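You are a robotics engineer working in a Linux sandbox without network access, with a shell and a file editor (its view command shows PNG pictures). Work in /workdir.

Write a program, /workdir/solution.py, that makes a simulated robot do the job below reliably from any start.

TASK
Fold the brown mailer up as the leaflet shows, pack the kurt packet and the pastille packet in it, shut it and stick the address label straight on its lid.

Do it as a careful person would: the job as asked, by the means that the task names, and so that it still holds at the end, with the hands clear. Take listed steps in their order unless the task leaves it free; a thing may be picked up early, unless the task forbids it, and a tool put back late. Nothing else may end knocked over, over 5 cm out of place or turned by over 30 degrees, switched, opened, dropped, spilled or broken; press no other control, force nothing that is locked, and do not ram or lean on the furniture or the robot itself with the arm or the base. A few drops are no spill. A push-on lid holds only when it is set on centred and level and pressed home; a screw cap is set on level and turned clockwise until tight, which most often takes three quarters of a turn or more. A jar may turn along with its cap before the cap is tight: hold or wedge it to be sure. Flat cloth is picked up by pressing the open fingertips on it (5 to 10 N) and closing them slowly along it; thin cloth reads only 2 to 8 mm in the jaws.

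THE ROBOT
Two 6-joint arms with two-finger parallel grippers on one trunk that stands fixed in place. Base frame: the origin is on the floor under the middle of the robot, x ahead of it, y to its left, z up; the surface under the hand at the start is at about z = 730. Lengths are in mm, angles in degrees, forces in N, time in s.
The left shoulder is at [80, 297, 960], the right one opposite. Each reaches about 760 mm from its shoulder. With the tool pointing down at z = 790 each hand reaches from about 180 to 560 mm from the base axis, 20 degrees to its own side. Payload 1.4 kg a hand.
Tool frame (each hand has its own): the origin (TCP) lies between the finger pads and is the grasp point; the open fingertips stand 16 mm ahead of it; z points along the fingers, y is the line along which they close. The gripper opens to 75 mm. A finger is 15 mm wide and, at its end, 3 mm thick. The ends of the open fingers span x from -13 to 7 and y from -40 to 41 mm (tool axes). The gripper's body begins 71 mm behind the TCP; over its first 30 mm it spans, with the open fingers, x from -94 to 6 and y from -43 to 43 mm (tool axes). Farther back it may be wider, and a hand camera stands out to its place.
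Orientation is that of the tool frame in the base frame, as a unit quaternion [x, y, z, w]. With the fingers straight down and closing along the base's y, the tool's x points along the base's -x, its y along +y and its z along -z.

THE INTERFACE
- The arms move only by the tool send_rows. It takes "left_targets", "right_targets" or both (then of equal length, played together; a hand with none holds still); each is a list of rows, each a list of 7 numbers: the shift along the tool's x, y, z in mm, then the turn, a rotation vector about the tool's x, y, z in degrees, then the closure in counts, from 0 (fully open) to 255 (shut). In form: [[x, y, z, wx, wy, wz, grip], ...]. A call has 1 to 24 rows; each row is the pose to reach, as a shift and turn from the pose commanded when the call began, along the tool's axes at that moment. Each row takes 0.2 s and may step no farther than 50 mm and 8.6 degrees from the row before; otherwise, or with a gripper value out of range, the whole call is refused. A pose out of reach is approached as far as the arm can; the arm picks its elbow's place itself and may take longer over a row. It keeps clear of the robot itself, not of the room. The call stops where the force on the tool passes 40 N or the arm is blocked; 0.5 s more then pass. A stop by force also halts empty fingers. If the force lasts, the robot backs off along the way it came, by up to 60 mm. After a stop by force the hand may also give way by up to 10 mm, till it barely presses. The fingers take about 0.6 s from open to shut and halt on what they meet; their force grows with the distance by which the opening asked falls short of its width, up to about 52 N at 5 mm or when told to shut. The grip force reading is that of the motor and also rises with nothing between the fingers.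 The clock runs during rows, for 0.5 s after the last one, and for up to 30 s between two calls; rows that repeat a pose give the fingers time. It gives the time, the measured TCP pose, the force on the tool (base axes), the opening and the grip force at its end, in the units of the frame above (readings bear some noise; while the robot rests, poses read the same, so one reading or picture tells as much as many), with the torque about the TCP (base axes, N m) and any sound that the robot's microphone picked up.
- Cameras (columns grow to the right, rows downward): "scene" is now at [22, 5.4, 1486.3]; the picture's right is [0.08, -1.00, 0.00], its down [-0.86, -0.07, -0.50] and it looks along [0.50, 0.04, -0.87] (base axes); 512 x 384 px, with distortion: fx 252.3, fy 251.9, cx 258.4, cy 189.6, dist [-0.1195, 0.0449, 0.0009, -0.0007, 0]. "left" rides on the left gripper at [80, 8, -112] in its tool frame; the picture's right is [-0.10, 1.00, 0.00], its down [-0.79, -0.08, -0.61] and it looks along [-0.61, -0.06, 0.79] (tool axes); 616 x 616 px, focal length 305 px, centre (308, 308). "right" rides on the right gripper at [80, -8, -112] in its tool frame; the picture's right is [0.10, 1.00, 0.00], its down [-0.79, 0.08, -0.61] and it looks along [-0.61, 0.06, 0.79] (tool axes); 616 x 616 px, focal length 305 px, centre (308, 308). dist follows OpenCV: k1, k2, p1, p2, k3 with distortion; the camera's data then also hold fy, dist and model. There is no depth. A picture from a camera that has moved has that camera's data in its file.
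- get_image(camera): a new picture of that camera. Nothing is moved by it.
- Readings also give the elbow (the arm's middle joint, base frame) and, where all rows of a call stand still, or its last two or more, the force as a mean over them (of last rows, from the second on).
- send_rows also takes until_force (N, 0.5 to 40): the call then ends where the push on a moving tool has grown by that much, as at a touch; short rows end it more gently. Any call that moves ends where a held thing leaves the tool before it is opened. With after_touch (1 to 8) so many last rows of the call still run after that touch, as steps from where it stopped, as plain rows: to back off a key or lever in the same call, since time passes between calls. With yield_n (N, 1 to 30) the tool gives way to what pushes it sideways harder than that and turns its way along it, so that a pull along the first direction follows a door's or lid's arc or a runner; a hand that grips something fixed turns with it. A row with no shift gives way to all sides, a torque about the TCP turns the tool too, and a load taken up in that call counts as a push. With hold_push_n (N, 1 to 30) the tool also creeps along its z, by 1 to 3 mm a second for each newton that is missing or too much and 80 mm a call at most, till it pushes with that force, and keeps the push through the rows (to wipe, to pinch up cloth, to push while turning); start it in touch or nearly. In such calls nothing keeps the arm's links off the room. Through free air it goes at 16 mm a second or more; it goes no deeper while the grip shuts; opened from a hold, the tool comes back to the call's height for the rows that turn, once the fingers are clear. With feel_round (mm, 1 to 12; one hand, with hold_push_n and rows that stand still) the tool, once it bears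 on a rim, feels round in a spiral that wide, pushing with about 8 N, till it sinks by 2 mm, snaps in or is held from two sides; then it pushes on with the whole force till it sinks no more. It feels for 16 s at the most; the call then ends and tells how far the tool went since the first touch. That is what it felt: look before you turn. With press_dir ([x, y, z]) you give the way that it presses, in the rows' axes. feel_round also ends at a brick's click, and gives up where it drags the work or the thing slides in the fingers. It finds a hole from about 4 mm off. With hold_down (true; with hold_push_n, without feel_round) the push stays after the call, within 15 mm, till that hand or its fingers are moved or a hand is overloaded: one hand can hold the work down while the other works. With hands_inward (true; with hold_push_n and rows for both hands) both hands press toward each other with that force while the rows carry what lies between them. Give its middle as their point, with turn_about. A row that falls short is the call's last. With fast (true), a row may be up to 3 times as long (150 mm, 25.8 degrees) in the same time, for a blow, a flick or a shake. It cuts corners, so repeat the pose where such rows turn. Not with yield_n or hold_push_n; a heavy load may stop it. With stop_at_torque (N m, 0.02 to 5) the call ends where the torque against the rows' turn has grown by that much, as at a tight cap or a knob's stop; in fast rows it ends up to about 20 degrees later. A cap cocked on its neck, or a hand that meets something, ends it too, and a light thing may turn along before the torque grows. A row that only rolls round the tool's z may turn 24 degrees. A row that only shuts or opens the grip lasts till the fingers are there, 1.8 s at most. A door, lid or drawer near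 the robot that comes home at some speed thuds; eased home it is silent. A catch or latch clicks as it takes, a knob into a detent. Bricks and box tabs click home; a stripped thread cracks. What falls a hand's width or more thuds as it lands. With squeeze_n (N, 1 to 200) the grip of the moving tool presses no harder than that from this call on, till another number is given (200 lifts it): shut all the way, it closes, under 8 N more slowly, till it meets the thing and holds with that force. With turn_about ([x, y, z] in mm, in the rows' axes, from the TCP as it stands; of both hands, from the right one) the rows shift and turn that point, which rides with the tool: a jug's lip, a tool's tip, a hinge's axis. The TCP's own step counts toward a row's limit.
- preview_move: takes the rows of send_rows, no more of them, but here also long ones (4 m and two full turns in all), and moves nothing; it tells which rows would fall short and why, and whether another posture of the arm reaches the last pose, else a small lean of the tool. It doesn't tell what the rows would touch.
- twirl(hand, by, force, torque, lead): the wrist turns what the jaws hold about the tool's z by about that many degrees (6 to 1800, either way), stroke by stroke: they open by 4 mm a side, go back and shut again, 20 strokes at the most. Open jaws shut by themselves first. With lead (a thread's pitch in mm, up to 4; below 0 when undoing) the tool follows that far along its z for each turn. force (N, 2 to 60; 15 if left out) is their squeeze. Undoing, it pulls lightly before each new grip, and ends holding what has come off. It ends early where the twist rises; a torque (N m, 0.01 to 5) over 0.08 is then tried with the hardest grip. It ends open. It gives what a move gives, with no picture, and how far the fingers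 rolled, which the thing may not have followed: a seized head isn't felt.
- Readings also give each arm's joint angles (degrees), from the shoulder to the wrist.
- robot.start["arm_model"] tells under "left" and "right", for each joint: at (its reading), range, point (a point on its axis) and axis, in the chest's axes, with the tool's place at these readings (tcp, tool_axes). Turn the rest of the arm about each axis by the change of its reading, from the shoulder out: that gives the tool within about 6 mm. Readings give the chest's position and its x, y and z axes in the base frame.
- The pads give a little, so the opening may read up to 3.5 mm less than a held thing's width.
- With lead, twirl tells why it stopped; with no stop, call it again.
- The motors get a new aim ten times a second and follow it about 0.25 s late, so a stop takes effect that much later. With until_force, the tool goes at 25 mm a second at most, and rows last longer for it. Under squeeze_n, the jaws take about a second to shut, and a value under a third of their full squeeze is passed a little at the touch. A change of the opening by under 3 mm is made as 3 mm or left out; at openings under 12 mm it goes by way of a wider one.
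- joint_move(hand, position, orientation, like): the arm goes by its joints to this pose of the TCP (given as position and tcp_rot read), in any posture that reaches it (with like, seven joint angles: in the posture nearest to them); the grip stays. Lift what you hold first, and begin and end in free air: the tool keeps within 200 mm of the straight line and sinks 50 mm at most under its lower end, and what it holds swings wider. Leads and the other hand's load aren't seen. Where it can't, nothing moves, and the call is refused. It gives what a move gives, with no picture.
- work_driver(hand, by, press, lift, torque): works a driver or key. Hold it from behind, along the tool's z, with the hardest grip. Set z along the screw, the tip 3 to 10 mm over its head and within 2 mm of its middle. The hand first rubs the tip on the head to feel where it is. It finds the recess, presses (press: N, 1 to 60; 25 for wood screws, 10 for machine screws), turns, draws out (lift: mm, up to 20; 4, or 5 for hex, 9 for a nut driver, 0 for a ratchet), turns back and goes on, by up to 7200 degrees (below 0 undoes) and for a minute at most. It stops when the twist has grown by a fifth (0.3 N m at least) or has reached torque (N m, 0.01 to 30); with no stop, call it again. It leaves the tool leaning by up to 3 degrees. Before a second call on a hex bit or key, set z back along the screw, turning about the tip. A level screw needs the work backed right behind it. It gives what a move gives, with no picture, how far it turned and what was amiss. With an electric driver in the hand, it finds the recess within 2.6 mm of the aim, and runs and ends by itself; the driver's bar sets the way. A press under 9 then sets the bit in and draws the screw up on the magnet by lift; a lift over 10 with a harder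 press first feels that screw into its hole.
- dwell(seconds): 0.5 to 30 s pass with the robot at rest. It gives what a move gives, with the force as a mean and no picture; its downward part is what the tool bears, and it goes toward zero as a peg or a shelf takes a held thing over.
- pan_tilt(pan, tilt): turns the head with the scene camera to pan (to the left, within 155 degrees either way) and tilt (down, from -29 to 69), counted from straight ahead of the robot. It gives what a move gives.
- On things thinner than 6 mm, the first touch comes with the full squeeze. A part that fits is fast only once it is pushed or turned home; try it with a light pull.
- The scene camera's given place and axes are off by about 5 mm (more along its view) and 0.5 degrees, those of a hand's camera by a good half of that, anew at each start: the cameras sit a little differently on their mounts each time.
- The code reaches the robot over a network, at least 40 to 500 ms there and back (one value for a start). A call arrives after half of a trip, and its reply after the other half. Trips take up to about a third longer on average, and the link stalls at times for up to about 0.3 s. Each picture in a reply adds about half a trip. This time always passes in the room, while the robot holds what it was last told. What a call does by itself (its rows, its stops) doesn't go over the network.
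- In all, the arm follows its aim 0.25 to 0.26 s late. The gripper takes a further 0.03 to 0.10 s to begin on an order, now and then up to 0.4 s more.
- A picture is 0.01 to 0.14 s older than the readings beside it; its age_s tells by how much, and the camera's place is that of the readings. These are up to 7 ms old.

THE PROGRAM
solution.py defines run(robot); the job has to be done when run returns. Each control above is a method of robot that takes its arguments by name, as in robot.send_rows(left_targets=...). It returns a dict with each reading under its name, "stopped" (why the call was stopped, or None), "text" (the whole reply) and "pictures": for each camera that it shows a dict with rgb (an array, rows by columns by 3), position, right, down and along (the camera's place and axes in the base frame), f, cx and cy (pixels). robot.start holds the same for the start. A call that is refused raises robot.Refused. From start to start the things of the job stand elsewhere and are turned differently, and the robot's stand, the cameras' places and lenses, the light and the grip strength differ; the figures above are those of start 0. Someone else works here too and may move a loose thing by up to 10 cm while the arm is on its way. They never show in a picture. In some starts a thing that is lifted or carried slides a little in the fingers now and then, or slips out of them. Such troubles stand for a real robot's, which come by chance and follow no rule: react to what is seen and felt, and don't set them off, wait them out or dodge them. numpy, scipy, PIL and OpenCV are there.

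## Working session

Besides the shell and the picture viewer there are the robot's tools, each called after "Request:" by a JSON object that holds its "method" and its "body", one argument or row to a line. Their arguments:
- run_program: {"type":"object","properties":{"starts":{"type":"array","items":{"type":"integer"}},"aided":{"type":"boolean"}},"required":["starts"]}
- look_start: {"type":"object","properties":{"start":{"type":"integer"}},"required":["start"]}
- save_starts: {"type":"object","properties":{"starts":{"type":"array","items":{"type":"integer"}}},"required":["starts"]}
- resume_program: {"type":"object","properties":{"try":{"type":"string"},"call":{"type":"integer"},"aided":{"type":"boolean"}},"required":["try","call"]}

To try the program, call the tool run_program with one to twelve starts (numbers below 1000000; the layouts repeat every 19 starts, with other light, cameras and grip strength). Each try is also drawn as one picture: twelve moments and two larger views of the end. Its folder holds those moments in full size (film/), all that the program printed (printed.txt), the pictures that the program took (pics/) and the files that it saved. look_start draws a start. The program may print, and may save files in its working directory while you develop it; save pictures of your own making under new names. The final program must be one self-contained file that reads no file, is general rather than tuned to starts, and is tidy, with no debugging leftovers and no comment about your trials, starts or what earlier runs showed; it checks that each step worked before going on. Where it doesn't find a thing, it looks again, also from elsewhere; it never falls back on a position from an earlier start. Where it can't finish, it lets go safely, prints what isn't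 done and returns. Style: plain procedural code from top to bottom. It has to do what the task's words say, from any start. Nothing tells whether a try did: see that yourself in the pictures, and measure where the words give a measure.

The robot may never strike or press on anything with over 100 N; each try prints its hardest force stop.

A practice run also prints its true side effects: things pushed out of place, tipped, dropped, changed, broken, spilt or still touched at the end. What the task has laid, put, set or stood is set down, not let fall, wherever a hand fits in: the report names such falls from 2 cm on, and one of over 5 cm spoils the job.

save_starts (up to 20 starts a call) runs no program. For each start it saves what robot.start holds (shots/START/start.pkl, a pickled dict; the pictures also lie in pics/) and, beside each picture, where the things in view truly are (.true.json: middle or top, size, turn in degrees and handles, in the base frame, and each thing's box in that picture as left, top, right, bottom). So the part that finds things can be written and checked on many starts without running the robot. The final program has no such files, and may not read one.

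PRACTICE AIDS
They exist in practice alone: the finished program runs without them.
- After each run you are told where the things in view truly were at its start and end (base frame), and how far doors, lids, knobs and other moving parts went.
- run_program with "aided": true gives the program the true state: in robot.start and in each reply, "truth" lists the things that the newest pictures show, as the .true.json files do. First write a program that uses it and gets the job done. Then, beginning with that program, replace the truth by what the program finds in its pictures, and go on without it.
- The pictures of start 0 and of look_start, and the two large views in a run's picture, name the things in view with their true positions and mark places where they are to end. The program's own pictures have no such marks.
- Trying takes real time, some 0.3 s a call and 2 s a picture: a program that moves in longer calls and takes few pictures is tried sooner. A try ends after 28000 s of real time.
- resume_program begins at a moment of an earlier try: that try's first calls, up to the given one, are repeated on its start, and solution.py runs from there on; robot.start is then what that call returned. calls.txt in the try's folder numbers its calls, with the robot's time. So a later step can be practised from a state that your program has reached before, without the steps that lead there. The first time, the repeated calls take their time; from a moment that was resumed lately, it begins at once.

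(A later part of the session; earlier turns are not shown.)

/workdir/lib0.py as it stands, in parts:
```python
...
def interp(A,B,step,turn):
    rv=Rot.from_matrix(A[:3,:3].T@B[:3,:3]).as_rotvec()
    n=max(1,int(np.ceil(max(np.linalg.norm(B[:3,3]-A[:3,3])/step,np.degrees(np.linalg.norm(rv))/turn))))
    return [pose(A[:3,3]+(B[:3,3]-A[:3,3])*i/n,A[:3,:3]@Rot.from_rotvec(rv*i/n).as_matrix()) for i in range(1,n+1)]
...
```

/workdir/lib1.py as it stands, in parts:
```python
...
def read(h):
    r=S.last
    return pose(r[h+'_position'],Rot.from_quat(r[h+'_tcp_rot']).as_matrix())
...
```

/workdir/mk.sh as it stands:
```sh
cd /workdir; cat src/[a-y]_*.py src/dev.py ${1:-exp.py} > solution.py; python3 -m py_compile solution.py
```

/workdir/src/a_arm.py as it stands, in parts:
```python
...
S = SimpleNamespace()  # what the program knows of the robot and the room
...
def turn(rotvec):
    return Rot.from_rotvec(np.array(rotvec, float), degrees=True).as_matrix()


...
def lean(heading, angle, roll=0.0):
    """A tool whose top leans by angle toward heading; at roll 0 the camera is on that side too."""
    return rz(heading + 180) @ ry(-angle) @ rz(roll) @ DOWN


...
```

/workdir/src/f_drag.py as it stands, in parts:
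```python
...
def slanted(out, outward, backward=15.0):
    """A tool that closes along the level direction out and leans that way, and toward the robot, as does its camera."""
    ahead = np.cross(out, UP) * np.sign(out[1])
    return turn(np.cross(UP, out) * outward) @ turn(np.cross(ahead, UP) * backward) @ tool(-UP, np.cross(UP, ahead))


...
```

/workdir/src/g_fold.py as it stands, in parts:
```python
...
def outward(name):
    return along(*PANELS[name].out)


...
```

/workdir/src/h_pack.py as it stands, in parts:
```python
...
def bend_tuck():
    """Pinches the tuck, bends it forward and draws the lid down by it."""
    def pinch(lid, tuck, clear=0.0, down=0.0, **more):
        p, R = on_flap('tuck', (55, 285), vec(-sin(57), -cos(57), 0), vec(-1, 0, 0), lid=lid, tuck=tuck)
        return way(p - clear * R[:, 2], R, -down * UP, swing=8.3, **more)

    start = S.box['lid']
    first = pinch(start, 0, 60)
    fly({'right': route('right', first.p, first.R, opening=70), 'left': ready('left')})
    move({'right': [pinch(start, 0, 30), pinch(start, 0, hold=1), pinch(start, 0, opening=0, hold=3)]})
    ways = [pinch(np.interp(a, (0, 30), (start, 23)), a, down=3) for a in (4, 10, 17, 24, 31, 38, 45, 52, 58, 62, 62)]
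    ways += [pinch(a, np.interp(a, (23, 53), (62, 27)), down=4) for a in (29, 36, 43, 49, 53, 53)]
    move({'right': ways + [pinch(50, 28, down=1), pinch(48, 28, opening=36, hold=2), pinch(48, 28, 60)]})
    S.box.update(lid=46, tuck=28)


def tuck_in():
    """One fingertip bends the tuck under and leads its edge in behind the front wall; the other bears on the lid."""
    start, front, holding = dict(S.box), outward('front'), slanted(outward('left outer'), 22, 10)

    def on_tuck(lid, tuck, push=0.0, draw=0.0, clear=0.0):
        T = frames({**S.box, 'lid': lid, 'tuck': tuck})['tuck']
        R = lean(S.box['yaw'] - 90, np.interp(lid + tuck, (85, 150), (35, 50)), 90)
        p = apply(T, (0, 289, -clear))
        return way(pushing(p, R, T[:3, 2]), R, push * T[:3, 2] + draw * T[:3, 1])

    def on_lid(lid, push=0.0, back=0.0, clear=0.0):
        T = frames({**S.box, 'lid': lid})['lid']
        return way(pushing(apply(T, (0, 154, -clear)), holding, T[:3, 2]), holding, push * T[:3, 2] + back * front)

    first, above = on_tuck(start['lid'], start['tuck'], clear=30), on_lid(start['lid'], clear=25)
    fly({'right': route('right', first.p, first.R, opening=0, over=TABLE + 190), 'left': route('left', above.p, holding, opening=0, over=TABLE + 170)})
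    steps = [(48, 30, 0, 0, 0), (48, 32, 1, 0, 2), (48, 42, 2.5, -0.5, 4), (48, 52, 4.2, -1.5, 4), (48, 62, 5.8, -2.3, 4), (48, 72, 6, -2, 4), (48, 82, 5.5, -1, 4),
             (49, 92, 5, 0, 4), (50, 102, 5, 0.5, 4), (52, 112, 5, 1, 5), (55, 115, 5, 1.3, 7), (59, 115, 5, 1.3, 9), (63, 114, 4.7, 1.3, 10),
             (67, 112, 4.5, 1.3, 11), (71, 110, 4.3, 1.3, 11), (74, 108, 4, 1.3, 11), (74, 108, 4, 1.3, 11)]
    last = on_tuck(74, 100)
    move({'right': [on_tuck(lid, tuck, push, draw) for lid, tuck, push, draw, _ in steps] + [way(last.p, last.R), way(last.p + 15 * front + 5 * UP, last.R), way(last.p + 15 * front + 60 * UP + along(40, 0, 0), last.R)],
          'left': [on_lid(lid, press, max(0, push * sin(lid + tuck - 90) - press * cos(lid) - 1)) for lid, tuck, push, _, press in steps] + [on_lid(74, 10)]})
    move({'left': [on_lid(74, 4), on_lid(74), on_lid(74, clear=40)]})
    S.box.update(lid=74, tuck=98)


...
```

```bash
cd /workdir; cat src/f_drag.py src/e_things.py; cat v/mock.py
```

```text
# ---------------------------------------------------------------- making room and bringing the blank into place

def look(spread, cameras=('scene', 'left', 'right')):
    """Brings the mailer's state up to date; spread tells what may have changed, and by how much."""
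    views = [take_view(name) for name in cameras]
    S.box, doubt, share = fit_mailer(views, S.box, spread)
    seen(views, spread, doubt, share)
    return share


def slanted(out, outward, backward=15.0):
    """A tool that closes along the level direction out and leans that way, and toward the robot, as does its camera."""
    ahead = np.cross(out, UP) * np.sign(out[1])
    return turn(np.cross(UP, out) * outward) @ turn(np.cross(ahead, UP) * backward) @ tool(-UP, np.cross(UP, ahead))


def touching(p, R):
    """Where the middle of the shut fingertips is when their lowest corner rests at the height of p."""
    return p - UP * min(R[2] @ (x, y, 17) for x in (-9, 7) for y in (-3, 3)) + UP * (R[2] @ TIP)


def own_side(h):
    return vec(0, SIDE[h], 0)


def pressing_tool(h, p):
    """A tool for pressing on p that leans to its own side, where it grips best, and as far back as the reach needs."""
    ahead = p[0] - shoulder(h)[0]
    return slanted(own_side(h), np.interp(SIDE[h] * p[1], (200, 330), (40, 20)), np.interp(ahead, (220, 330, 420, 540), (0, 15, 15, 35)))


def drag(tracks, load, over=TABLE + 110):
    """Presses shut fingertips on the first point of each track and draws what is under them along it."""
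    fly({h: route(h, P[0] + 22 * UP, pressing_tool(h, P[0]), opening=0, over=over) for h, P in tracks.items()})
    ways = {}
    for h, P in tracks.items():
        first, last = pressing_tool(h, P[0]), pressing_tool(h, P[-1])
        ways[h] = pin(P[0], first, load)
        P = np.array([touching(p, pressing_tool(h, p)) for p in P])
        ways[h] += [way(p, pressing_tool(h, p), load * (0.4 * (p - before) / max(4, np.linalg.norm(p - before)) - UP), step=50, swing=9)
                    for before, p in zip(P, P[1:])]
        ways[h] += [way(P[-1], last, ways[h][-1].force, hold=1), way(P[-1], last, -load / 3 * UP), way(P[-1], last), way(P[-1] + 15 * UP, last), way(P[-1] + 95 * UP, last, step=45, hold=2)]
    move(ways)


def move(ways, **options):
    if not go(ways, **options):
        raise Stopped('an arm met something')


def recover():
    """Takes both hands up into free air after a stop."""
    for _ in range(3):
        if go({h: way(stay(h).p + max(20, TABLE + 130 - stay(h).p[2]) * UP, stay(h).R, step=25) for h in SIDE}):
            break
    for h in list(S.unsure):
        anchor(h)


def eased(length, step):
    """Shares of a way, row by row, that begin and end gently."""
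    n = max(2, int(np.ceil(length / step)) + 1)
    return np.interp(np.arange(n + 1), [0, 1, n - 1, n], [0, 0.5, n - 1.5, n - 1]) / (n - 1) if n > 2 else vec(0, 0.5, 1)


def outline(box, extra=()):
    """Points round the mailer in its own axes, with extra ones for the hands."""
    P = placed({**box, 'x': 0, 'y': 0, 'yaw': 0}, EDGE_PANEL[::5], EDGE_POINT[::5])[:, :2]
    return np.vstack([P, *extra])


def laid(P, places):
    """These points of the mailer in the room, for each place (x, y, yaw)."""
    x, y, yaw = np.moveaxis(np.asarray(places, float)[..., None], -2, 0)
    return np.stack([x + P[:, 0] * cos(yaw) - P[:, 1] * sin(yaw), y + P[:, 0] * sin(yaw) + P[:, 1] * cos(yaw)], -1)


def crowding(P, places):
    return (np.maximum(0, 25 - on_map(S.clear, laid(P, places)).min(-1)) / 5) ** 2


def best_place(P, wish, slack):
    """The place nearest to the wish at which these points of the mailer are clear of the feeder and the leaflet."""
    places = np.array(np.meshgrid(*[np.linspace(-2.5, 2.5, n) * s + w for n, s, w in zip((11, 21, 5), slack, wish)])).reshape(3, -1).T
    places = places[places[:, 0] > S.front + 105]
    return places[(crowding(P, places) + (((places - wish) / (np.array(slack) + 1e-6)) ** 2).sum(1)).argmin()]


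def best_path(P, start, goal, share=1.0):
    """Places from start to goal, turning either way and bowed out so that the mailer touches nothing."""
    t, middle, paths, costs = np.linspace(0, share, 25)[:, None], P.mean(0)[None], [], []
    a, b = laid(middle, start), laid(middle, goal)
    short = wrap(goal[2] - start[2])
    for swing in (short, short - 360 * np.sign(short)):
        yaw = start[2] + swing * t
        for bow in np.mgrid[-100:101:20, -100:101:20].reshape(2, -1).T:
            line = a + (b - a) * t + bow * np.sin(np.pi * t)
            path = np.hstack([line - laid(middle, np.hstack([0 * line, yaw]))[:, 0], yaw])
            paths.append(path)
            costs.append(crowding(P, path).max() + crowding(P, path).mean() + (bow ** 2).sum() / 3000 + abs(swing) / 15
                         + (max(0, S.front + 80 - line[:, 0].min()) / 10) ** 2)
    return paths[np.argmin(costs)]


def best_stroke(path):
    """Tracks for two fingertips on the blank that take it as far along the path as the arms allow."""
    spots = np.array([(x, y) for x in range(-180, 181, 20) for y in range(-80, 261, 20)
                      if abs(x) < 50 or abs(y) < 30 or (abs(x) < 110 and abs(y) < 90)], float)
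    for n in range(len(path), 2, -1):
        P = laid(spots, path[:n])
        length = np.linalg.norm(np.diff(P, axis=0), axis=2).sum(0)
        spare = {h: np.minimum.reduce([590 - r, r - 260, 2 * (P[..., 0] - max(S.front + 20, 250)), 0 * r + 4 * (190 - length)]).min(0)
                 for h in SIDE for r in [np.linalg.norm(P - shoulder(h)[:2], axis=2)]}
        apart = P[::3, :, None] - P[::3, None]
        span = np.linalg.norm(apart[0], axis=2)
        score = np.minimum.reduce([np.minimum(spare['left'][:, None], spare['right']) / 2, span - 200,
                                   np.minimum(apart[..., 1].min(0), P[-1, :, None, 1] - P[-1, :, 1]) - 130])
        for k in np.argsort(-score, axis=None)[:12]:
            if score.flat[k] < 0:
                break
            tracks = {h: np.insert(P[:, i], 2, TABLE + CARD, axis=1) for h, i in zip(SIDE, np.unravel_index(k, score.shape))}
            if all(room_for_both({h: (T[i], pressing_tool(h, T[i])) for h, T in tracks.items()}) > 0 for i in (0, n // 2, n - 1)):
                t = eased(max(np.linalg.norm(np.diff(T, axis=0), axis=1).sum() for T in tracks.values()), 22) * (n - 1)
                return {h: np.column_stack([np.interp(t, np.arange(n), c) for c in T.T]) for h, T in tracks.items()}, path[round(0.87 * (n - 1))]
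    raise GiveUp('the mailer lies out of reach')


def room_for_both(poses):
    bodies = {h: balls(h, joints_for(h, p, R), 0) for h, (p, R) in poses.items()}
    return min(room(h, p, R, others=bodies[OTHER[h]]) for h, (p, R) in poses.items())


def place_of(box):
    return vec(*(box[n] for n in PLACE))


def is_at(goal):
    miss = place_of(S.box) - goal
    return np.hypot(*miss[:2]) < 20 and abs(wrap(miss[2])) < 7


def drag_blank(goal):
    for _ in range(12):
        if is_at(goal):
            return
        tracks, reached = best_stroke(best_path(outline(S.box), place_of(S.box), goal, 1.12))
        try:
            drag(tracks, 6)
        except Stopped:
            recover()
        S.box.update(zip(PLACE, reached));say('stroke to', reached)
        if look({'x': 20, 'y': 20, 'yaw': 10}) < 0.6:
            fly({h: rest(h) for h in SIDE})
            S.box = find_blank(take_view('scene')) or S.box;say('found anew',place_of(S.box))
    raise GiveUp('the blank would not slide into place')


def plan_places():
    """Where the mailer is to lie for its front and back, and for the rest; and the points that it sweeps on its way."""
    flat = outline(S.box)
    walled = outline({**S.box, 'front': 75, 'back': 75})
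    S.first_place = best_place(outline(S.box, [(x, -215) for x in (-10, 50, 110)]), (410, -15, -4), (20, 50, 6))
    hand = np.array([(x, y) for x in (250, 310) for y in (-140, -80, -20, 40)])
    S.place_for = {'right': best_place(np.vstack([walled, hand]), (430, 50, -90), (8, 60, 0)),
                   'left': best_place(np.minimum(np.vstack([walled, hand]), (200, 400)), (430, -35, -90), (8, 50, 0))}
    paths = [(flat, best_path(flat, place_of(S.box), S.first_place)), (walled, best_path(walled, S.first_place, S.place_for['right']))]
    hands = [laid(np.array([(-30, 350), (30, 350)]), S.first_place), laid(np.array([(-275, -30), (-275, 30)]), S.place_for['left'])]
    return np.vstack([laid(P, path).reshape(-1, 2) for P, path in paths] + hands)


def parking_spot(name, swept, ahead=0):
    """The nearest free spot to the left to which the packet can be slid in a straight line."""
    start, other = S.things[name].top[:2], S.things[PACKETS[1 - PACKETS.index(name)]].top[:2]
    spots = np.vstack([start, np.mgrid[220:560:10, 200:560:10].reshape(2, -1).T])
    lines = start + np.linspace(0.15, 1, 12)[:, None, None] * (spots - start)
    blank = laid(outline(S.box), place_of(S.box))
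    reach = np.linalg.norm(spots - shoulder('left')[:2], axis=1)
    lacks = [80 - cKDTree(swept).query(spots)[0], 65 - on_map(S.bare, spots), 125 - np.linalg.norm(spots - other, axis=1),
             reach - 490, 230 - reach, ahead - spots[:, 0], (95 - np.linalg.norm(lines - other, axis=2).min(0)) / 2,
             (55 - cKDTree(blank).query(lines)[0].min(0)) / 2, 50 - on_map(S.clear, lines).min(0)]
    cost = np.sum(np.maximum(0, lacks) ** 2, 0) / 10 + np.linalg.norm(spots - start, axis=1) / 10
    cost[0] -= 10
    return spots[cost.argmin()], cost.min()


def seek(name, h, floor=TABLE):
    """Looks for a thing with a hand's camera where it was last seen, then with the head, then from elsewhere."""
    for attempt in range(4):
        last = S.things.get(name)
        if attempt % 2 and floor == TABLE:
            fly({h: rest(h)})
            S.things[name] = find_thing(take_view('scene'), name) or last
            continue
        aim = vec(430, 330 * SIDE[h], TABLE) if last is None else last.top
        hover(h, aim + (attempt * 20, -attempt * 15 * SIDE[h], 0), 130 + 40 * attempt)
        found = find_thing(take_view(h), name, floor, near=None if last is None else last.top)
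        if found:
            S.things[name] = found
            return found
    raise GiveUp('the %s was not found' % name)


def hover(h, p, height):
    """Brings a hand's camera to look down on p."""
    away = (p - shoulder(h))[:2]
    heading, reach = np.degrees(np.arctan2(away[1], away[0])), np.linalg.norm(away)
    tip = shoulder(h) + np.clip(reach + 35, 290, 450) * vec(cos(heading), sin(heading), 0)
    R = lean(heading + 180, np.interp(reach, (300, 430, 650), (-5, 2, 18)))
    tip[2] = p[2] + height - 40
    fly({h: route(h, tip, R, opening=75, over=TABLE + 110) + [way(tip, R, hold=1)]})


def park_packets(swept):
    """Slides the packets out of the mailer's way and into good reach."""
    for _ in range(6):
        spots = {name: parking_spot(name, swept) for name in PACKETS}
        moves = [name for name in PACKETS if np.linalg.norm(spots[name][0] - S.things[name].top[:2]) > 12]
        if not moves:
            return
        name = min(moves, key=lambda name: spots[name][1])
        seek(name, 'left')
        shove(name, parking_spot(name, swept)[0])


def shove(name, spot):
    start = S.things[name].top
    goal = np.r_[spot, start[2]];say('park', name, start, goal)
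    drag({'left': start + eased(np.linalg.norm(goal - start), 25)[:, None] * (goal - start)}, 5)
    S.things[name].top = goal
    seek(name, 'left')


def get_ready():
    view = find_and_calibrate()
    S.things = {name: find_thing(view, name) for name in LOOKS}
    for name in LOOKS:
        if S.things[name] is None:
            seek(name, 'left' if name in PACKETS else 'right')
    survey(view)
    swept = plan_places();say('places', S.first_place, S.place_for)
    fly({'right': route('right', (330, -260, 930), DOWN)})
    park_packets(swept)
    drag_blank(S.first_place)


# ---------------------------------------------------------------- the other things on the table

# Seen from above, each is made of bands (from y, to y, half the width); those of its print add up to its darkness.
LOOKS = {
    'kurt packet': SimpleNamespace(height=21, width=55, reach=60, tint=(-9, -0.1), top=[(-48, 48, 25.5)], print=(
        (33, 41, 26, 0.25), (2, 23, 22, 0.8), (-12, -5, 20, 0.4), (-25, -18, 8.5, 0.4), (-41, -33, 26, 0.25))),
    'pastille packet': SimpleNamespace(height=18, width=48, reach=60, tint=(0.7, 9), top=[(-50, 50, 22)], print=(
        (39.5, 46, 23, 0.3), (13, 23.5, 18, 0.7), (-3, 8, 19, 0.7), (-16, -9.5, 17, 0.45), (-28, -21, 8.5, 0.45),
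        (-46, -39.5, 23, 0.3))),
    'label': SimpleNamespace(height=75, reach=102, tint=(-9, 0.3), top=[(-14, 83, 55), (-47, 0, 35)], print=(
        (-18, 95, 65, 1.6), (-18, 50, 38, -1.6), (-40, -20, 26, 0.6), (33, 43, 28, 0.3)))}
PACKETS = ('kurt packet', 'pastille packet')
CELL = 4.0
MAP_X, MAP_Y = np.arange(100, 950, CELL), np.arange(-720, 720, CELL)


def table_colour(view):
    """The bare table's redness and brightness in this picture."""
    xs, ys = np.arange(300, 620, 10.0), np.arange(-480, 540, 10.0)
    red, light = (from_above(view, image, TABLE, xs, ys) for image in (view.red, view.light))
    if np.isfinite(red).sum() < 50:
        red, light = view.red, view.light
    bare = np.nanpercentile(red, 25, method='nearest')
    return bare, np.median(light[abs(red - bare) < 0.15])


def match_print(view, name, z, xs, ys, yaws):
    """How well the thing's print fits a map of the level z at best, and where."""
    looks, cell = LOOKS[name], xs[1] - xs[0]
    light, red = (from_above(view, image, z, xs, ys).astype(np.float32) for image in (view.light, view.red))
    if np.isfinite(light).sum() < 100:
        return 0.0, None
    light = cv2.GaussianBlur(np.nan_to_num(light - np.nanmedian(light)), (0, 0), 2 / cell)
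    red = np.nan_to_num(red - table_colour(view)[0]).astype(np.float32)
    half, best = int(looks.reach / cell), (0.0, None)
    for yaw in yaws:
        x, y = np.tensordot(rz(-yaw)[:2, :2], np.mgrid[-half:half + 1, -half:half + 1] * cell, 1)

        def band(y0, y1, x1):
            return np.prod(np.clip(np.array([x1 - abs(x), y - y0, y1 - y]) / cell + 0.5, 0, 1), 0).astype(np.float32)

        ink = cv2.GaussianBlur(sum(dark * band(*edges) for *edges, dark in looks.print), (0, 0), 2.5 / cell)
        top = (sum(band(*edges) for edges in looks.top) > 0.5).astype(np.float32)
        tint = cv2.matchTemplate(red, ink ** 3 / (ink ** 3).sum(), cv2.TM_CCORR)
        score = np.nan_to_num(cv2.matchTemplate(light, -ink, cv2.TM_CCOEFF_NORMED, mask=top))
        score[(score > 1) | (tint < looks.tint[0]) | (tint > looks.tint[1])] = 0
        i, j = np.unravel_index(score.argmax(), score.shape)
        if score[i, j] > best[0]:
            best = (score[i, j], SimpleNamespace(top=vec(xs[i + half], ys[j + half], z), yaw=yaw))
    return best


def find_thing(view, name, floor=TABLE, near=None):
    """The middle of the thing's top and its turn; None if it isn't seen."""
    z, reach = floor + LOOKS[name].height, LOOKS[name].reach
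    if near is not None:
        xs, ys = (np.arange(-reach - 130, reach + 130, 3.0) + v for v in near[:2])
    else:
        xs, ys = np.arange(180 - reach, 770 + reach, 3.0), np.arange(-680 - reach, 680 + reach, 3.0)
    score, rough = match_print(view, name, z, xs, ys, np.arange(-180, 180, 9.0))
    if score < 0.5:
        return None
    xs, ys = (np.arange(-reach - 8, reach + 8, 1.0) + v for v in rough.top[:2])
    score, exact = match_print(view, name, z, xs, ys, rough.yaw + np.arange(-7, 7.1))
    if exact: exact.score = score
    return exact if score > 0.78 else None


def survey(view):
    """Maps how far each spot is from the feeder and the leaflet, and from anything that isn't bare table."""
    bare_red, bare_light = table_colour(view)
    red, light = (from_above(view, image, TABLE, MAP_X, MAP_Y) for image in (view.red - bare_red, view.light - bare_light))
    X, Y = np.meshgrid(MAP_X, MAP_Y, indexing='ij')
    loose = from_above(view, silhouette(view, camera_pose(view), S.box).astype(float), TABLE, MAP_X, MAP_Y) > 0
    loose = cv2.dilate(loose.astype(np.uint8), np.ones((7, 7), np.uint8)) > 0
    for name in PACKETS:
        loose |= np.hypot(X - S.things[name].top[0] - 5, Y - S.things[name].top[1] - 3) < 85

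    def solid(mask, cells):
        return cv2.morphologyEx((mask & ~loose).astype(np.uint8), cv2.MORPH_OPEN, np.ones((cells, cells), np.uint8))

    not_table = solid(~((abs(red) < 0.25) & (light > -1.4)), 4)
    S.front = np.percentile([MAP_X[np.flatnonzero(column[MAP_X < 330]).max(initial=0)]
                             for column in not_table.T[abs(MAP_Y - 130) < 330]], 70)
    drawings = solid((red > 0.2) & (X > 570) & (Y > -150) & (Y < 520), 3)
    blocked = cv2.dilate(drawings, np.ones((45, 36), np.uint8), anchor=(26, 29))  # the leaflet round its drawings
    label = S.things['label']
    x, y = np.tensordot(rz(-label.yaw)[:2, :2], [X - label.top[0], Y - label.top[1]], 1)
    blocked |= (abs(x) < 61) & (abs(y - 30) < 61) | (abs(x) < 40) & (abs(y) < 52)
    S.clear, S.bare = (cv2.distanceTransform(1 - mask, cv2.DIST_L2, 5) * CELL for mask in (blocked, blocked | not_table))


def on_map(distances, P):
    return map_coordinates(distances, [(P[..., 0] - MAP_X[0]) / CELL, (P[..., 1] - MAP_Y[0]) / CELL], order=1, mode='nearest')
# smoke test: runs solution.py against an ideal robot that shows stale pictures; catches crashes only
import sys,pickle,numpy as np,os,copy
start=sys.argv[1];t0=float(sys.argv[2]) if len(sys.argv)>2 else 0
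os.makedirs(f'/tmp/mock_start{start}',exist_ok=True);os.chdir(f'/tmp/mock_start{start}');os.system('rm -f log.txt')
G={};exec(compile(open('/workdir/solution.py').read(),'solution.py','exec'),G);S=G['S']
class R:
    class Refused(Exception): pass
    def __init__(s):
        s.start=pickle.load(open(f'/workdir/shots/{int(start)%19}/start.pkl','rb'));s.start['time_s']=t0;s.start.setdefault('truth',[]);s.t=t0;s.n=0;s.pics=0;s.T=None
    def reply(s):
        r=dict(s.start);r.update(text='',stopped=None,time_s=round(s.t,1));s.n+=1
        for h,T in s.T.items():
            r[h+'_joint angles']=np.insert(G['plain_joints'](h,T),2,0).tolist();r[h+'_gripper_width']=s.w[h]
        return r
    def init(s):
        if s.T is None: s.T={h:S.arm[h].sent for h in G['SIDE']};s.w={h:S.arm[h].opening for h in G['SIDE']}
    def send_rows(s,left_targets=None,right_targets=None,**o):
        s.init()
        for h,rows in(('left',left_targets),('right',right_targets)):
            if rows:
                assert len(rows)<=24;r=np.array(rows[-1],float);s.T[h]=s.T[h]@G['pose'](r[:3],G['turn'](r[3:6]));s.w[h]=max(51 if o.get('squeeze_n')==25 or (s.w[h]==51 and r[6]==255) else 3,75*(1-r[6]/255));n=len(rows)
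        s.t+=.2*n+.7;return s.reply()
    def get_image(s,camera):
        s.init();s.t+=.15;s.pics+=1;p=dict(s.start['pictures'][camera])
        if camera!='scene':
            C=s.T[camera]@S.mount[camera];p.update(position=C[:3,3],right=C[:3,0],down=C[:3,1],along=C[:3,2])
        return {'pictures':{camera:p}}
    def joint_move(s,**k): s.t+=1.2;return s.reply()
    def dwell(s,seconds): s.init();s.t+=seconds;return s.reply()
    def pan_tilt(s,**k): s.t+=1;return s.reply()
def fit(views,box,spread): return dict(box),{n:0.5 for n in spread},1.0
G['fit_mailer_real']=G['fit_mailer']
_fb=G['find_blank']
def fb(v):
    b=_fb(v);G['fit_mailer']=fit;return b
G['find_blank']=fb
if t0: G['fit_mailer']=fit
G['true_box']=lambda:dict(S.box)
_ft=G['find_thing']
def ft(view,name,floor=730,near=None):
    if name in getattr(S,'things',{}) and S.things[name]: return S.things[name]
    t=pickle.load(open('/workdir/v/layouts.pkl','rb'))[int(start)%19][name.replace('label','address label')]
    return G['SimpleNamespace'](top=np.r_[t['centre'][:2],730+G['LOOKS'][name].height],yaw=t['yaw'])
G['find_thing']=ft
G['calibrate']=lambda views,box:(box,[1])
G['checkpoint']=lambda name:G['say']('GRAZE ---- done',name,S.last['time_s'])
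r=R();G['run'](r);print('mock ok: %.0f s, %d calls, %d pictures'%(r.t-t0,r.n,r.pics));os.system('grep -aE "beyond|GAVE|GRAZE" log.txt | head -%s'%os.environ.get('N',8))
```

```bash
cd /workdir; cat src/c_see.py src/d_calib.py
```

```text
# ---------------------------------------------------------------- pictures

def given_pose(picture):
    U, _, V = np.linalg.svd(np.column_stack([picture[k] for k in ('right', 'down', 'along')]))
    return pose(picture['position'], U @ V)


def camera_pose(view, err=None):
    err = S.err[view.name] if err is None else err
    if view.name == 'scene':
        return view.given @ nudge(err)
    return tool_pose(view.name, view.q[view.name], err) @ S.mount[view.name] @ nudge(err[12:])


def pixels(view, camera, P):
    """Where points of the room show in the picture."""
    D = (P - camera[:3, 3]) @ camera[:3, :3]
    depth = np.maximum(D[..., 2], 5)
    x, y = D[..., 0] / depth, D[..., 1] / depth
    if view.dist is not None:
        k1, k2, p1, p2, _ = view.dist
        r2 = np.minimum(x * x + y * y, 2)
        grow = 1 + k1 * r2 + k2 * r2 * r2
        x, y = x * grow + 2 * p1 * x * y + p2 * (r2 + 2 * x * x), y * grow + p1 * (r2 + 2 * y * y) + 2 * p2 * x * y
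    return np.stack([x, y], -1) * view.focal + view.centre


def sample(image, uv):
    return map_coordinates(image, [uv[..., 1], uv[..., 0]], order=1, mode='constant', cval=np.nan)


def make_view(name, picture, q, openings):
    rgb = picture['rgb']
    soft = cv2.GaussianBlur(rgb.astype(np.float32), (0, 0), 0.5 if name == 'scene' else 0.8) + 4
    view = SimpleNamespace(name=name, rgb=rgb, q=q, given=given_pose(picture), dist=picture.get('dist'),
                           focal=vec(picture['f'], picture.get('fy', picture['f'])),
                           centre=vec(picture['cx'], picture['cy']) - 0.5,
                           red=np.log(soft[..., 0] / soft[..., 2]), light=np.log(soft.mean(2)))
    hidden, camera = np.zeros(rgb.shape[:2], np.uint8), camera_pose(view)
    for h in SIDE:
        B = balls(h, q[h], openings[h])[:10 if h == name else None]
        if name == 'scene':
            B = np.vstack([B, np.linspace(B[-4], B[-5], 9), np.linspace(B[-4], np.r_[shoulder(h), 50], 9)])
        depth = (B[:, :3] - camera[:3, 3]) @ camera[:3, 2]
        for uv, r, d in zip(pixels(view, camera, B[:, :3]), B[:, 3], depth):
            if d > r:
                cv2.circle(hidden, tuple(np.rint(uv).astype(int).tolist()), int(view.focal[0] * r / d) + 1, 1, -1)
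    view.hidden = hidden > 0
    return view


def take_view(name):
    picture, q = get_picture(name), {h: true_joints(h) for h in SIDE}
    if name in SIDE:
        q[name] += plain_joints(name, given_pose(picture) @ inverse(S.mount[name])) - joints(name)
    return make_view(name, picture, q, {h: width(h) for h in SIDE})


def silhouette(view, camera, box, shrink=1):
    mask = np.zeros([n // shrink for n in view.red.shape], np.uint8)
    for T, slab in zip(frames(box).values(), SLABS):
        uv = (pixels(view, camera, apply(T, slab)) + 0.5) / shrink - 0.5
        for face in np.rint(uv.clip(-4000, 4000) * 16).astype(np.int32):
            cv2.fillPoly(mask, [face], 1, shift=4)
    return mask


def sort_pixels(view, camera, box):
    """Marks each pixel as card (1), not card (-1) or unknown (0), by the colours round the mailer's likely place."""
    grow = 25 if view.name == 'scene' else 91
    inside = silhouette(view, camera, box)
    near = cv2.dilate(inside, np.ones((grow, grow), np.uint8)).astype(bool) & ~view.hidden
    view.kind = np.zeros(view.red.shape, np.float32)
    if near.any():
        near &= view.light > np.percentile(view.light[near], 90) - 1.8
    if min((near & (inside == k)).sum() for k in (0, 1)) < 200:
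        return
    low, high = np.percentile(view.red[near & (inside == 0)], 20), np.percentile(view.red[near & (inside == 1)], 65)
    for _ in range(4):
        card = view.red > (low + high) / 2
        low, high = (np.median(np.r_[view.red[near & part], low]) for part in (~card, card))
    if high - low > 0.2:
        dark = view.light < np.median(view.light[near & card]) - np.where(card, 1.6, 0.4)
        view.kind[:] = np.where(card, 1, -1) * ~(view.hidden | dark | (view.red > high + 0.55))


def find_edges(view, camera, box, reach):
    """Pairs points of the mailer's outline with edges between card and not card, within reach pixels."""
    panel, P = np.tile(EDGE_PANEL, 2), np.vstack([EDGE_POINT, EDGE_POINT + CARD * UP])
    world = placed(box, panel, P)
    uv = pixels(view, camera, world)
    tangent = pixels(view, camera, placed(box, panel, P + np.tile(EDGE_WAY, (2, 1)))) - uv
    normal = tangent[:, ::-1] * [1, -1] / (np.linalg.norm(tangent, axis=1)[:, None] + 1e-9)
    mask = silhouette(view, camera, box).astype(np.float32)
    inside = np.nan_to_num(sample(mask, uv - 2.5 * normal) - sample(mask, uv + 2.5 * normal))
    normal *= np.sign(inside)[:, None]
    outermost = ((uv - np.roll(uv, len(EDGE_PANEL), 0)) * normal).sum(1) >= 0
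    keep = (abs(inside) > 0.9) & outermost & (sample(mask, uv + 5 * normal) < 0.1) & ((world - camera[:3, 3]) @ camera[:3, 2] > 30)
    panel, P, uv, normal = panel[keep], P[keep], uv[keep], normal[keep]
    steps = np.arange(-reach - 3, reach + 3.1, 0.5)
    line = uv[:, None] + steps[None, :, None] * normal[:, None]
    red, kind = sample(view.red, line), np.nan_to_num(sample(view.kind, line))
    fall = np.nan_to_num(red[:, 4:-8] - red[:, 8:-4])
    usable = (kind[:, :-12] > 0.5) & (kind[:, 12:] < -0.5)
    best, i = (fall * usable * (1 - 0.3 * abs(steps[6:-6]) / reach)).argmax(1), np.arange(len(uv))
    found = usable[i, best] & (fall[i, best] > 0.1) & (best > 0) & (best < fall.shape[1] - 1)
    best = best.clip(1, fall.shape[1] - 2)
    a, b, c = (fall[i, best + k] for k in (-1, 0, 1))
    offset = steps[best + 6] + (0.25 * (a - c) / np.minimum(a - 2 * b + c, -1e-6)).clip(-0.5, 0.5)
    return SimpleNamespace(view=view, panel=panel[found], P=P[found], normal=normal[found],
                           uv=(uv + normal * offset[:, None])[found], expected=panel[(kind != 0).all(1) | found])


def misses(edges, camera, box):
    return ((pixels(edges.view, camera, placed(box, edges.panel, edges.P)) - edges.uv) * edges.normal).sum(1)


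def fit_mailer(views, box, spread):
    """The mailer's state that suits the pictures best; spread tells how far each free value may be off."""
    cameras, names, start = [camera_pose(v) for v in views], list(spread), dict(box)
    for view, camera in zip(views, cameras):
        sort_pixels(view, camera, box)
    shrinks = [1 if v.name == 'scene' else 3 for v in views]
    kinds = [cv2.resize(v.kind[:v.kind.shape[0] // k * k, :v.kind.shape[1] // k * k], None, fx=1 / k, fy=1 / k,
                        interpolation=cv2.INTER_AREA) for v, k in zip(views, shrinks)]

    def overlap(trial):
        cover = sum(kind[silhouette(v, c, trial, k) > 0].sum() for v, c, k, kind in zip(views, cameras, shrinks, kinds))
        return cover - 6 * sum(((trial[n] - start[n]) / spread[n]) ** 2 for n in names)

    for scale in (2.0, 1.0, 0.4):
        for n in names:
            if spread[n] * scale > 1.5:
                box = max(({**box, n: box[n] + d} for d in np.linspace(-1, 1, 9) * spread[n] * scale), key=overlap)
    for reach in (7, 4, 3):
        found = [find_edges(v, c, box, reach) for v, c in zip(views, cameras)]

        def residuals(x):
            trial = {**box, **dict(zip(names, x))}
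            return np.concatenate([misses(e, c, trial) for e, c in zip(found, cameras)]
                                  + [[0.5 * (trial[n] - start[n]) / spread[n] for n in names]])

        fit = least_squares(residuals, [box[n] for n in names], loss='cauchy', f_scale=reach / 3, max_nfev=15)
        box = {**box, **dict(zip(names, fit.x))}
    doubt = np.sqrt(np.diag(np.linalg.inv(fit.jac.T @ fit.jac + 1e-9 * np.eye(len(names)))))
    share = sum(len(e.panel) for e in found) / max(30, sum(len(e.expected) for e in found))
    return box, dict(zip(names, doubt)), share


# ---------------------------------------------------------------- finding the blank, calibrating on it

ARM_SPREAD = np.repeat([3.0, 3.0, 2.0, 10.0, 0.3, 2.7], 3)
SCENE_SPREAD = np.repeat([0.5, 5.0], 3)
FINGER_ENDS = np.array([(5.8, 39.4, 16), (5.8, -39.4, 16)])


def flat_blank(x, y, yaw):
    return {**{name: 0.0 for name in PANELS}, 'x': x, 'y': y, 'yaw': yaw}


def from_above(view, image, z, xs, ys):
    """The image as a map of the level z, rows along x and columns along y; NaN where it can't be seen."""
    X, Y = np.meshgrid(xs, ys, indexing='ij')
    uv = pixels(view, camera_pose(view), np.stack([X, Y, 0 * X + z], -1))
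    return sample(np.where(view.hidden, np.nan, image), uv)


def find_blank(view):
    """Slides and turns the blank's shape over the brown parts of the table; None if it fits nowhere."""
    cell, half = 5.0, 70
    xs, ys = np.arange(-100, 1050, cell), np.arange(-800, 800, cell)
    red = from_above(view, view.red, TABLE + CARD, xs, ys)
    bare = np.nanpercentile(red[(xs > 270) & (xs < 680)][:, abs(ys) < 450], 30)
    brown = np.nan_to_num(np.where(np.isnan(red), np.nan, np.where(red > bare + 0.28, 1, -1))).astype(np.float32)
    best = (0.55, None)
    for yaw in np.arange(-180, 180, 4.0):
        shape = np.zeros((2 * half + 1,) * 2, np.uint8)
        for slab in SLABS:
            cv2.fillPoly(shape, [np.rint((slab[0] @ rz(yaw).T)[:, 1::-1] / cell + half).astype(np.int32)], 1)
        rim = cv2.dilate(shape, np.ones((9, 9), np.uint8)) - shape
        score = cv2.matchTemplate(brown, (shape / shape.sum() - rim / rim.sum()).astype(np.float32) / 2, cv2.TM_CCORR)
        i, j = np.unravel_index(score.argmax(), score.shape)
        if score[i, j] > best[0]:
            best = (score[i, j], flat_blank(xs[i + half], ys[j + half], yaw))
    return best[1] and fit_mailer([view], best[1], {'x': 6, 'y': 6, 'yaw': 3})[0]


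def align_camera(view, box):
    """The edges of the flat blank in a picture whose camera may be several degrees off."""
    camera, pivot = camera_pose(view), tool_pose(view.name, view.q[view.name])[:3, 3]
    sort_pixels(view, camera, box)
    kind = np.pad(cv2.GaussianBlur(view.kind, (0, 0), 3), 1)
    panel, P, out = EDGE_PANEL[::3], EDGE_POINT[::3], np.cross(EDGE_WAY[::3], UP) * 5
    turns = np.array(np.meshgrid(*[np.arange(-7.5, 8, 1.25)] * 3)).reshape(3, -1).T
    Rs = Rot.from_rotvec(turns, degrees=True).as_matrix()
    sides = []
    for s in (1, -1):
        uv = pixels(view, camera, (placed(box, panel, P + s * out) - pivot) @ Rs + pivot)
        u, v = np.moveaxis(np.rint(uv).clip(-1, len(view.kind)).astype(int) + 1, -1, 0)
        sides.append(kind[v, u])
    score = np.minimum(np.maximum(*sides), -np.minimum(*sides)).clip(0).sum(1)
    camera = nudge(np.r_[turns[score.argmax()], 0, 0, 0], pivot) @ camera
    for reach in (14, 8, 4):
        edges = find_edges(view, camera, box, reach)
        fit = least_squares(lambda x: np.r_[misses(edges, nudge(x, pivot) @ camera, box), x * 0.08], np.zeros(6),
                            loss='cauchy', f_scale=reach / 6, max_nfev=12)
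        camera = nudge(fit.x, pivot) @ camera
    return edges


def finger_ends(views):
    """Where the ends of the open fingers show in a hand's pictures: the tops of two dark wedges."""
    found = []
    for u, v in np.rint(pixels(views[0], S.mount[views[0].name], FINGER_ENDS)).astype(int):
        patch = np.exp(np.max([view.light[v - 24:v + 24, u - 24:u + 24] for view in views], 0))
        patch = cv2.resize(patch, None, fx=4, fy=4, interpolation=cv2.INTER_CUBIC)
        dark = patch < (np.percentile(patch[-40:], 10) + np.percentile(patch[:60], 30)) / 2
        _, labels, stats, _ = cv2.connectedComponentsWithStats(dark.astype(np.uint8))
        rows, columns = np.nonzero(labels == 1 + stats[1:, 4].argmax())
        found.append((u - 24.5 + (columns[rows <= rows.min() + 4].mean() + 0.5) / 4, v - 24.5 + rows.min() / 4))
    return np.array(found)


def calibrate(views, box):
    """Finds the errors of both arms and of the three cameras from pictures of the flat blank."""
    ends = {h: finger_ends([v for v in views if v.name == h]) for h in SIDE}
    lenses = {v.name: v for v in views}
    spread = np.r_[ARM_SPREAD, ARM_SPREAD, SCENE_SPREAD]
    x = np.r_[S.err['left'], S.err['right'], S.err['scene'], [box[n] for n in PLACE]]

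    def errors(x):
        return {'left': x[:18], 'right': x[18:36], 'scene': x[36:42]}

    def residuals(x):
        err, base = errors(x), pose([x[42], x[43], TABLE], rz(x[44]))
        parts = [((pixels(e.view, camera_pose(e.view, err[e.view.name]), apply(base, e.P[::4])) - e.uv[::4]) * e.normal[::4]).sum(1)
                 for e in found]
        for h in SIDE:
            miss = (pixels(lenses[h], S.mount[h] @ nudge(err[h][12:]), FINGER_ENDS) - ends[h]).ravel()
            parts.append(2 * miss)
        return np.concatenate(parts + [1.5 * x[:42] / spread])

    found = [find_edges(v, camera_pose(v), box, 3) if v.name == 'scene' else align_camera(v, box) for v in views]
    for reach in (6, 4):
        x = robust_fit(residuals, x, (50, 10, 3, 1.5, 1) if reach == 6 else (1.5, 1, 1), plain=46 + 4)
        S.err, box = errors(x), flat_blank(*x[42:])
        found = [find_edges(v, camera_pose(v), box, reach) for v in views]
    shares = [(abs(misses(e, camera_pose(e.view), box)) < 2.5).sum() / max(40, len(e.expected)) for e in found]
    return box, shares



def rest(h):
    """The route to a place at the side from which the arm hides nothing of the table."""
    return route(h, (170, 510 * SIDE[h], 985), rz(25 * SIDE[h]) @ DOWN, over=TABLE + 190)


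def calibration_poses(h):
    s = SIDE[h]
    x, y = np.clip(at(0, 40, 0)[:2], (380, -110), (450, 110))
    return [(vec(x + dx, y + s * dy, z), lean(s * heading, angle, s * roll)) for dx, dy, z, heading, angle, roll in (
        (-30, 180, 900, 170, 5, 0), (-50, 140, 850, 140, 30, 0), (10, 150, 860, 120, 40, 55), (20, 130, 850, 90, 12, 0),
        (50, 190, 860, 90, 30, -5), (-40, 170, 850, 70, 8, 0), (0, 150, 880, 110, 25, -10))]


def find_and_calibrate():
    fly({h: rest(h) for h in SIDE})
    for pan in (None, 0, 25, -25):
        if pan is not None:
            heard(S.robot.pan_tilt(pan=pan, tilt=58))
        views = [take_view('scene')]
        S.box = find_blank(views[0])
        if S.box:
            break
    else:
        raise GiveUp('the flat mailer was not found')
    for poses in zip(*map(calibration_poses, SIDE)):
        fly({h: route(h, p, R) + [way(p, R, hold=1)] for h, (p, R) in zip(SIDE, poses)})
        views += [take_view(h) for h in SIDE]
    S.box, shares = calibrate(views, S.box);S.views=views
    say('shares', np.round(shares, 2).tolist())
    if np.median(shares) < 0.5:
        raise GiveUp('the pictures of the mailer do not agree')
    return views[0]
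```

```bash
cd /workdir; python3 - <<'E'
import re
s=open('src/h_pack.py').read()
s=s.replace("(4, 10, 17, 24, 31, 38, 45, 52, 58, 62, 62)","(4, 10, 17, 24, 31, 38, 45, 52, 57, 60, 60)").replace("np.interp(a, (23, 53), (62, 27))","np.interp(a, (23, 53), (60, 27))")
s=s.replace("slanted(outward('left outer'), 22, 10)","slanted(outward('left outer'), 38, 0)")
s=s.replace("R = lean(S.box['yaw'] - 90, np.interp(lid + tuck, (85, 150), (35, 50)), 90)","R = turn(front * -10) @ lean(S.box['yaw'] - 90, np.interp(lid + tuck, (85, 150), (35, 50)), 90)")
open('src/h_pack.py','w').write(s)
E
sh mk.sh; N=60 python3 v/mock.py 56 271.4 | uniq
```

```text
  GRAZE move t275 left -5 row 9 ball 6 left inner
GRAZE ---- done rollL 292.7
GRAZE ---- done change 305.9
  GRAZE move t309 right 0 row 8 ball 7 right inner
  GRAZE move t311 right -3 row 0 ball 7 right inner
GRAZE ---- done rollR 337.8
GRAZE ---- done pack 386.8
GRAZE ---- done wings 402.9
beyond reach right [387.3  -7.  882. ] [ 23.   44.9 144.1 -89.5  55.8  95.6]
GRAZE ---- done tuck 418.4
  GRAZE move t428 left -3 row 2 ball 14 tuck
  GRAZE move t429 left -5 row 0 ball 14 tuck
  GRAZE move t432 left -5 row 0 ball 14 tuck
GRAZE ---- done enter 434.7
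GRAZE ---- done press 442.8
mock ok: 172 s, 78 calls, 26 pictures
```

```bash
cd /workdir; python3 - <<'E'
s=open('src/h_pack.py').read()
s=s.replace("slanted(outward('left outer'), 38, 0)","lean(S.box['yaw'] + 190, 28)")
s=s.replace("(4, 10, 17, 24, 31, 38, 45, 52, 57, 60, 60)","(4, 10, 17, 24, 31, 38, 45, 52, 56, 59, 59)").replace("np.interp(a, (23, 53), (60, 27))","np.interp(a, (23, 53), (56, 27))")
open('src/h_pack.py','w').write(s)
E
sh mk.sh; N=60 python3 v/mock.py 56 271.4 | uniq
```

```text
  GRAZE move t275 left -5 row 9 ball 6 left inner
GRAZE ---- done rollL 292.7
GRAZE ---- done change 305.9
  GRAZE move t309 right 0 row 8 ball 7 right inner
  GRAZE move t311 right -3 row 0 ball 7 right inner
GRAZE ---- done rollR 337.8
GRAZE ---- done pack 386.8
GRAZE ---- done wings 402.9
beyond reach right [387.3  -7.  882. ] [ 23.   44.9 144.1 -89.5  55.8  95.6]
GRAZE ---- done tuck 418.4
GRAZE ---- done enter 434.9
GRAZE ---- done press 443.0
mock ok: 172 s, 78 calls, 26 pictures
```

```bash
cd /workdir; sed -i 's/np.interp(a, (23, 53), (56, 27))/np.interp(a, (23, 53), (54, 22))/; s/pinch(50, 28, down=1), pinch(48, 28, opening=36, hold=2), pinch(48, 28, 60)/pinch(50, 24, down=1), pinch(48, 25, opening=36, hold=2), pinch(48, 25, 60)/' src/h_pack.py; sh mk.sh; N=60 python3 v/mock.py 56 271.4 | uniq
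```

```text
  GRAZE move t275 left -5 row 9 ball 6 left inner
GRAZE ---- done rollL 292.7
GRAZE ---- done change 305.9
  GRAZE move t309 right 0 row 8 ball 7 right inner
  GRAZE move t311 right -3 row 0 ball 7 right inner
GRAZE ---- done rollR 337.8
GRAZE ---- done pack 386.8
GRAZE ---- done wings 402.9
GRAZE ---- done tuck 418.4
GRAZE ---- done enter 434.9
GRAZE ---- done press 443.0
mock ok: 172 s, 78 calls, 26 pictures
```

Request:
{"method": "resume_program", "body": {
  "try": "054_start56",
  "call": 159,
  "aided": true
}}

```text
start 56: the program ran to its end; ended at 428 s after 86 calls; force stops 0; side effects: kp box flap is still touched; kp box lid is still touched; kp box right dust is still touched; picture: runs/058_start56/film.png
truly, at the start (base frame, mm): brown mailer middle [443.0, 67.0, 731.0], turned -123.0 degrees; kurt packet middle [291.0, 396.0, 740.0], turned -94.0 degrees; brown mailer inside top [446.0, 65.0, 733.0], turned -123.0 degrees; pastille packet middle [337.0, 253.0, 739.0], turned 94.0 degrees; address label middle [480.0, -373.0, 805.0], turned -71.0 degrees; brown mailer right front ear middle [296.0, 15.0, 731.0], turned to -0.0 degrees (shut 90.0, open 0.0); brown mailer right inner wall middle [333.0, -99.0, 731.0], turned to 0.0 degrees (shut 90.0, open 0.0); brown mailer right wall top middle [352.0, -71.0, 731.0], turned to 0.0 degrees (shut 90.0, open 0.0); brown mailer right outer wall middle [371.0, -42.0, 731.0], turned to 0.0 degrees (shut 90.0, open 0.0); brown mailer front wall middle [363.0, 119.0, 731.0], turned to 0.0 degrees (shut 90.0, open 0.0); brown mailer right back ear middle [453.0, -88.0, 731.0], turned to 0.0 degrees (shut 90.0, open 0.0); brown mailer left front ear middle [432.0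, 222.0, 731.0], turned to -0.0 degrees (shut 90.0, open 0.0); brown mailer back wall middle [522.0, 14.0, 731.0], turned to -0.0 degrees (shut 90.0, open 0.0); brown mailer left outer wall middle [514.0, 175.0, 731.0], turned to 0.0 degrees (shut 90.0, open 0.0); brown mailer left wall top middle [533.0, 204.0, 731.0], turned to 0.0 degrees (shut 90.0, open 0.0); brown mailer right lid wing middle [541.0, -130.0, 731.0], turned to 0.0 degrees (shut 90.0, open 0.0)
truly, at the end (base frame, mm): brown mailer middle [489.0, -156.0, 899.0], turned 136.0 degrees; kurt packet middle [467.0, -139.0, 830.0], turned 127.0 degrees; pastille packet middle [456.0, -122.0, 877.0], turned -53.0 degrees; brown mailer lid middle [463.0, -27.0, 873.0], turned to 11.7 degrees (shut 90.0, open 0.0); brown mailer right lid wing middle [433.0, -21.0, 974.0], turned to 44.6 degrees (shut 90.0, open 0.0); brown mailer tuck flap middle [403.0, -8.0, 860.0], turned to 98.7 degrees (shut 90.0, open 0.0); brown mailer right inner wall middle [437.0, -90.0, 987.0], turned to 73.7 degrees (shut 90.0, open 0.0); brown mailer back wall middle [524.0, -94.0, 895.0], turned to 89.9 degrees (shut 90.0, open 0.0); brown mailer left lid wing middle [468.0, -55.0, 772.0], turned to 46.4 degrees (shut 90.0, open 0.0); brown mailer right front ear middle [426.0, -136.0, 984.0], turned to 86.3 degrees (shut 90.0, open 0.0); brown mailer right back ear middle [485.0, -96.0, 987.0], turned to 87.4 degrees (shut 90.0, open 0.0); brown mailer right outer wall middle [455.0, -117.0, 1008.0], turned to 52.8 degrees (shut 90.0, open 0.0); brown mailer left wall top middle [470.0, -121.0, 792.0], turned to 94.9 degrees (shut 90.0, open 0.0); brown mailer front wall middle [418.0, -169.0, 889.0], turned to 88.2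 degrees (shut 90.0, open 0.0); brown mailer left inner wall middle [487.0, -146.0, 803.0], turned to 84.5 degrees (shut 90.0, open 0.0); brown mailer left outer wall middle [488.0, -147.0, 796.0], turned to 89.6 degrees (shut 90.0, open 0.0)
truly, parts that move: brown mailer right front ear turns from 90 (shut) to 0 (open) degrees: -0 at the start, -0 to 90 on the way, 86.3 at the end; brown mailer right inner wall turns from 90 (shut) to 0 (open) degrees: 0 at the start, 0 to 110.2 on the way, 73.7 at the end; brown mailer right wall top turns from 90 (shut) to 0 (open) degrees: 0 at the start, 0 to 99.1 on the way, 44.2 at the end; brown mailer right outer wall turns from 90 (shut) to 0 (open) degrees: 0 at the start, 0 to 90.4 on the way, 52.8 at the end; brown mailer front wall turns from 90 (shut) to 0 (open) degrees: 0 at the start, 0 to 91.6 on the way, 88.2 at the end; brown mailer right back ear turns from 90 (shut) to 0 (open) degrees: 0 at the start, 0 to 92.5 on the way, 87.4 at the end; brown mailer left front ear turns from 90 (shut) to 0 (open) degrees: -0 at the start, -0 to 90 on the way, 89.5 at the end; brown mailer back wall turns from 90 (shut) to 0 (open) degrees: -0 at the start, -0 to 91.1 on the way, 89.9 at the end
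```

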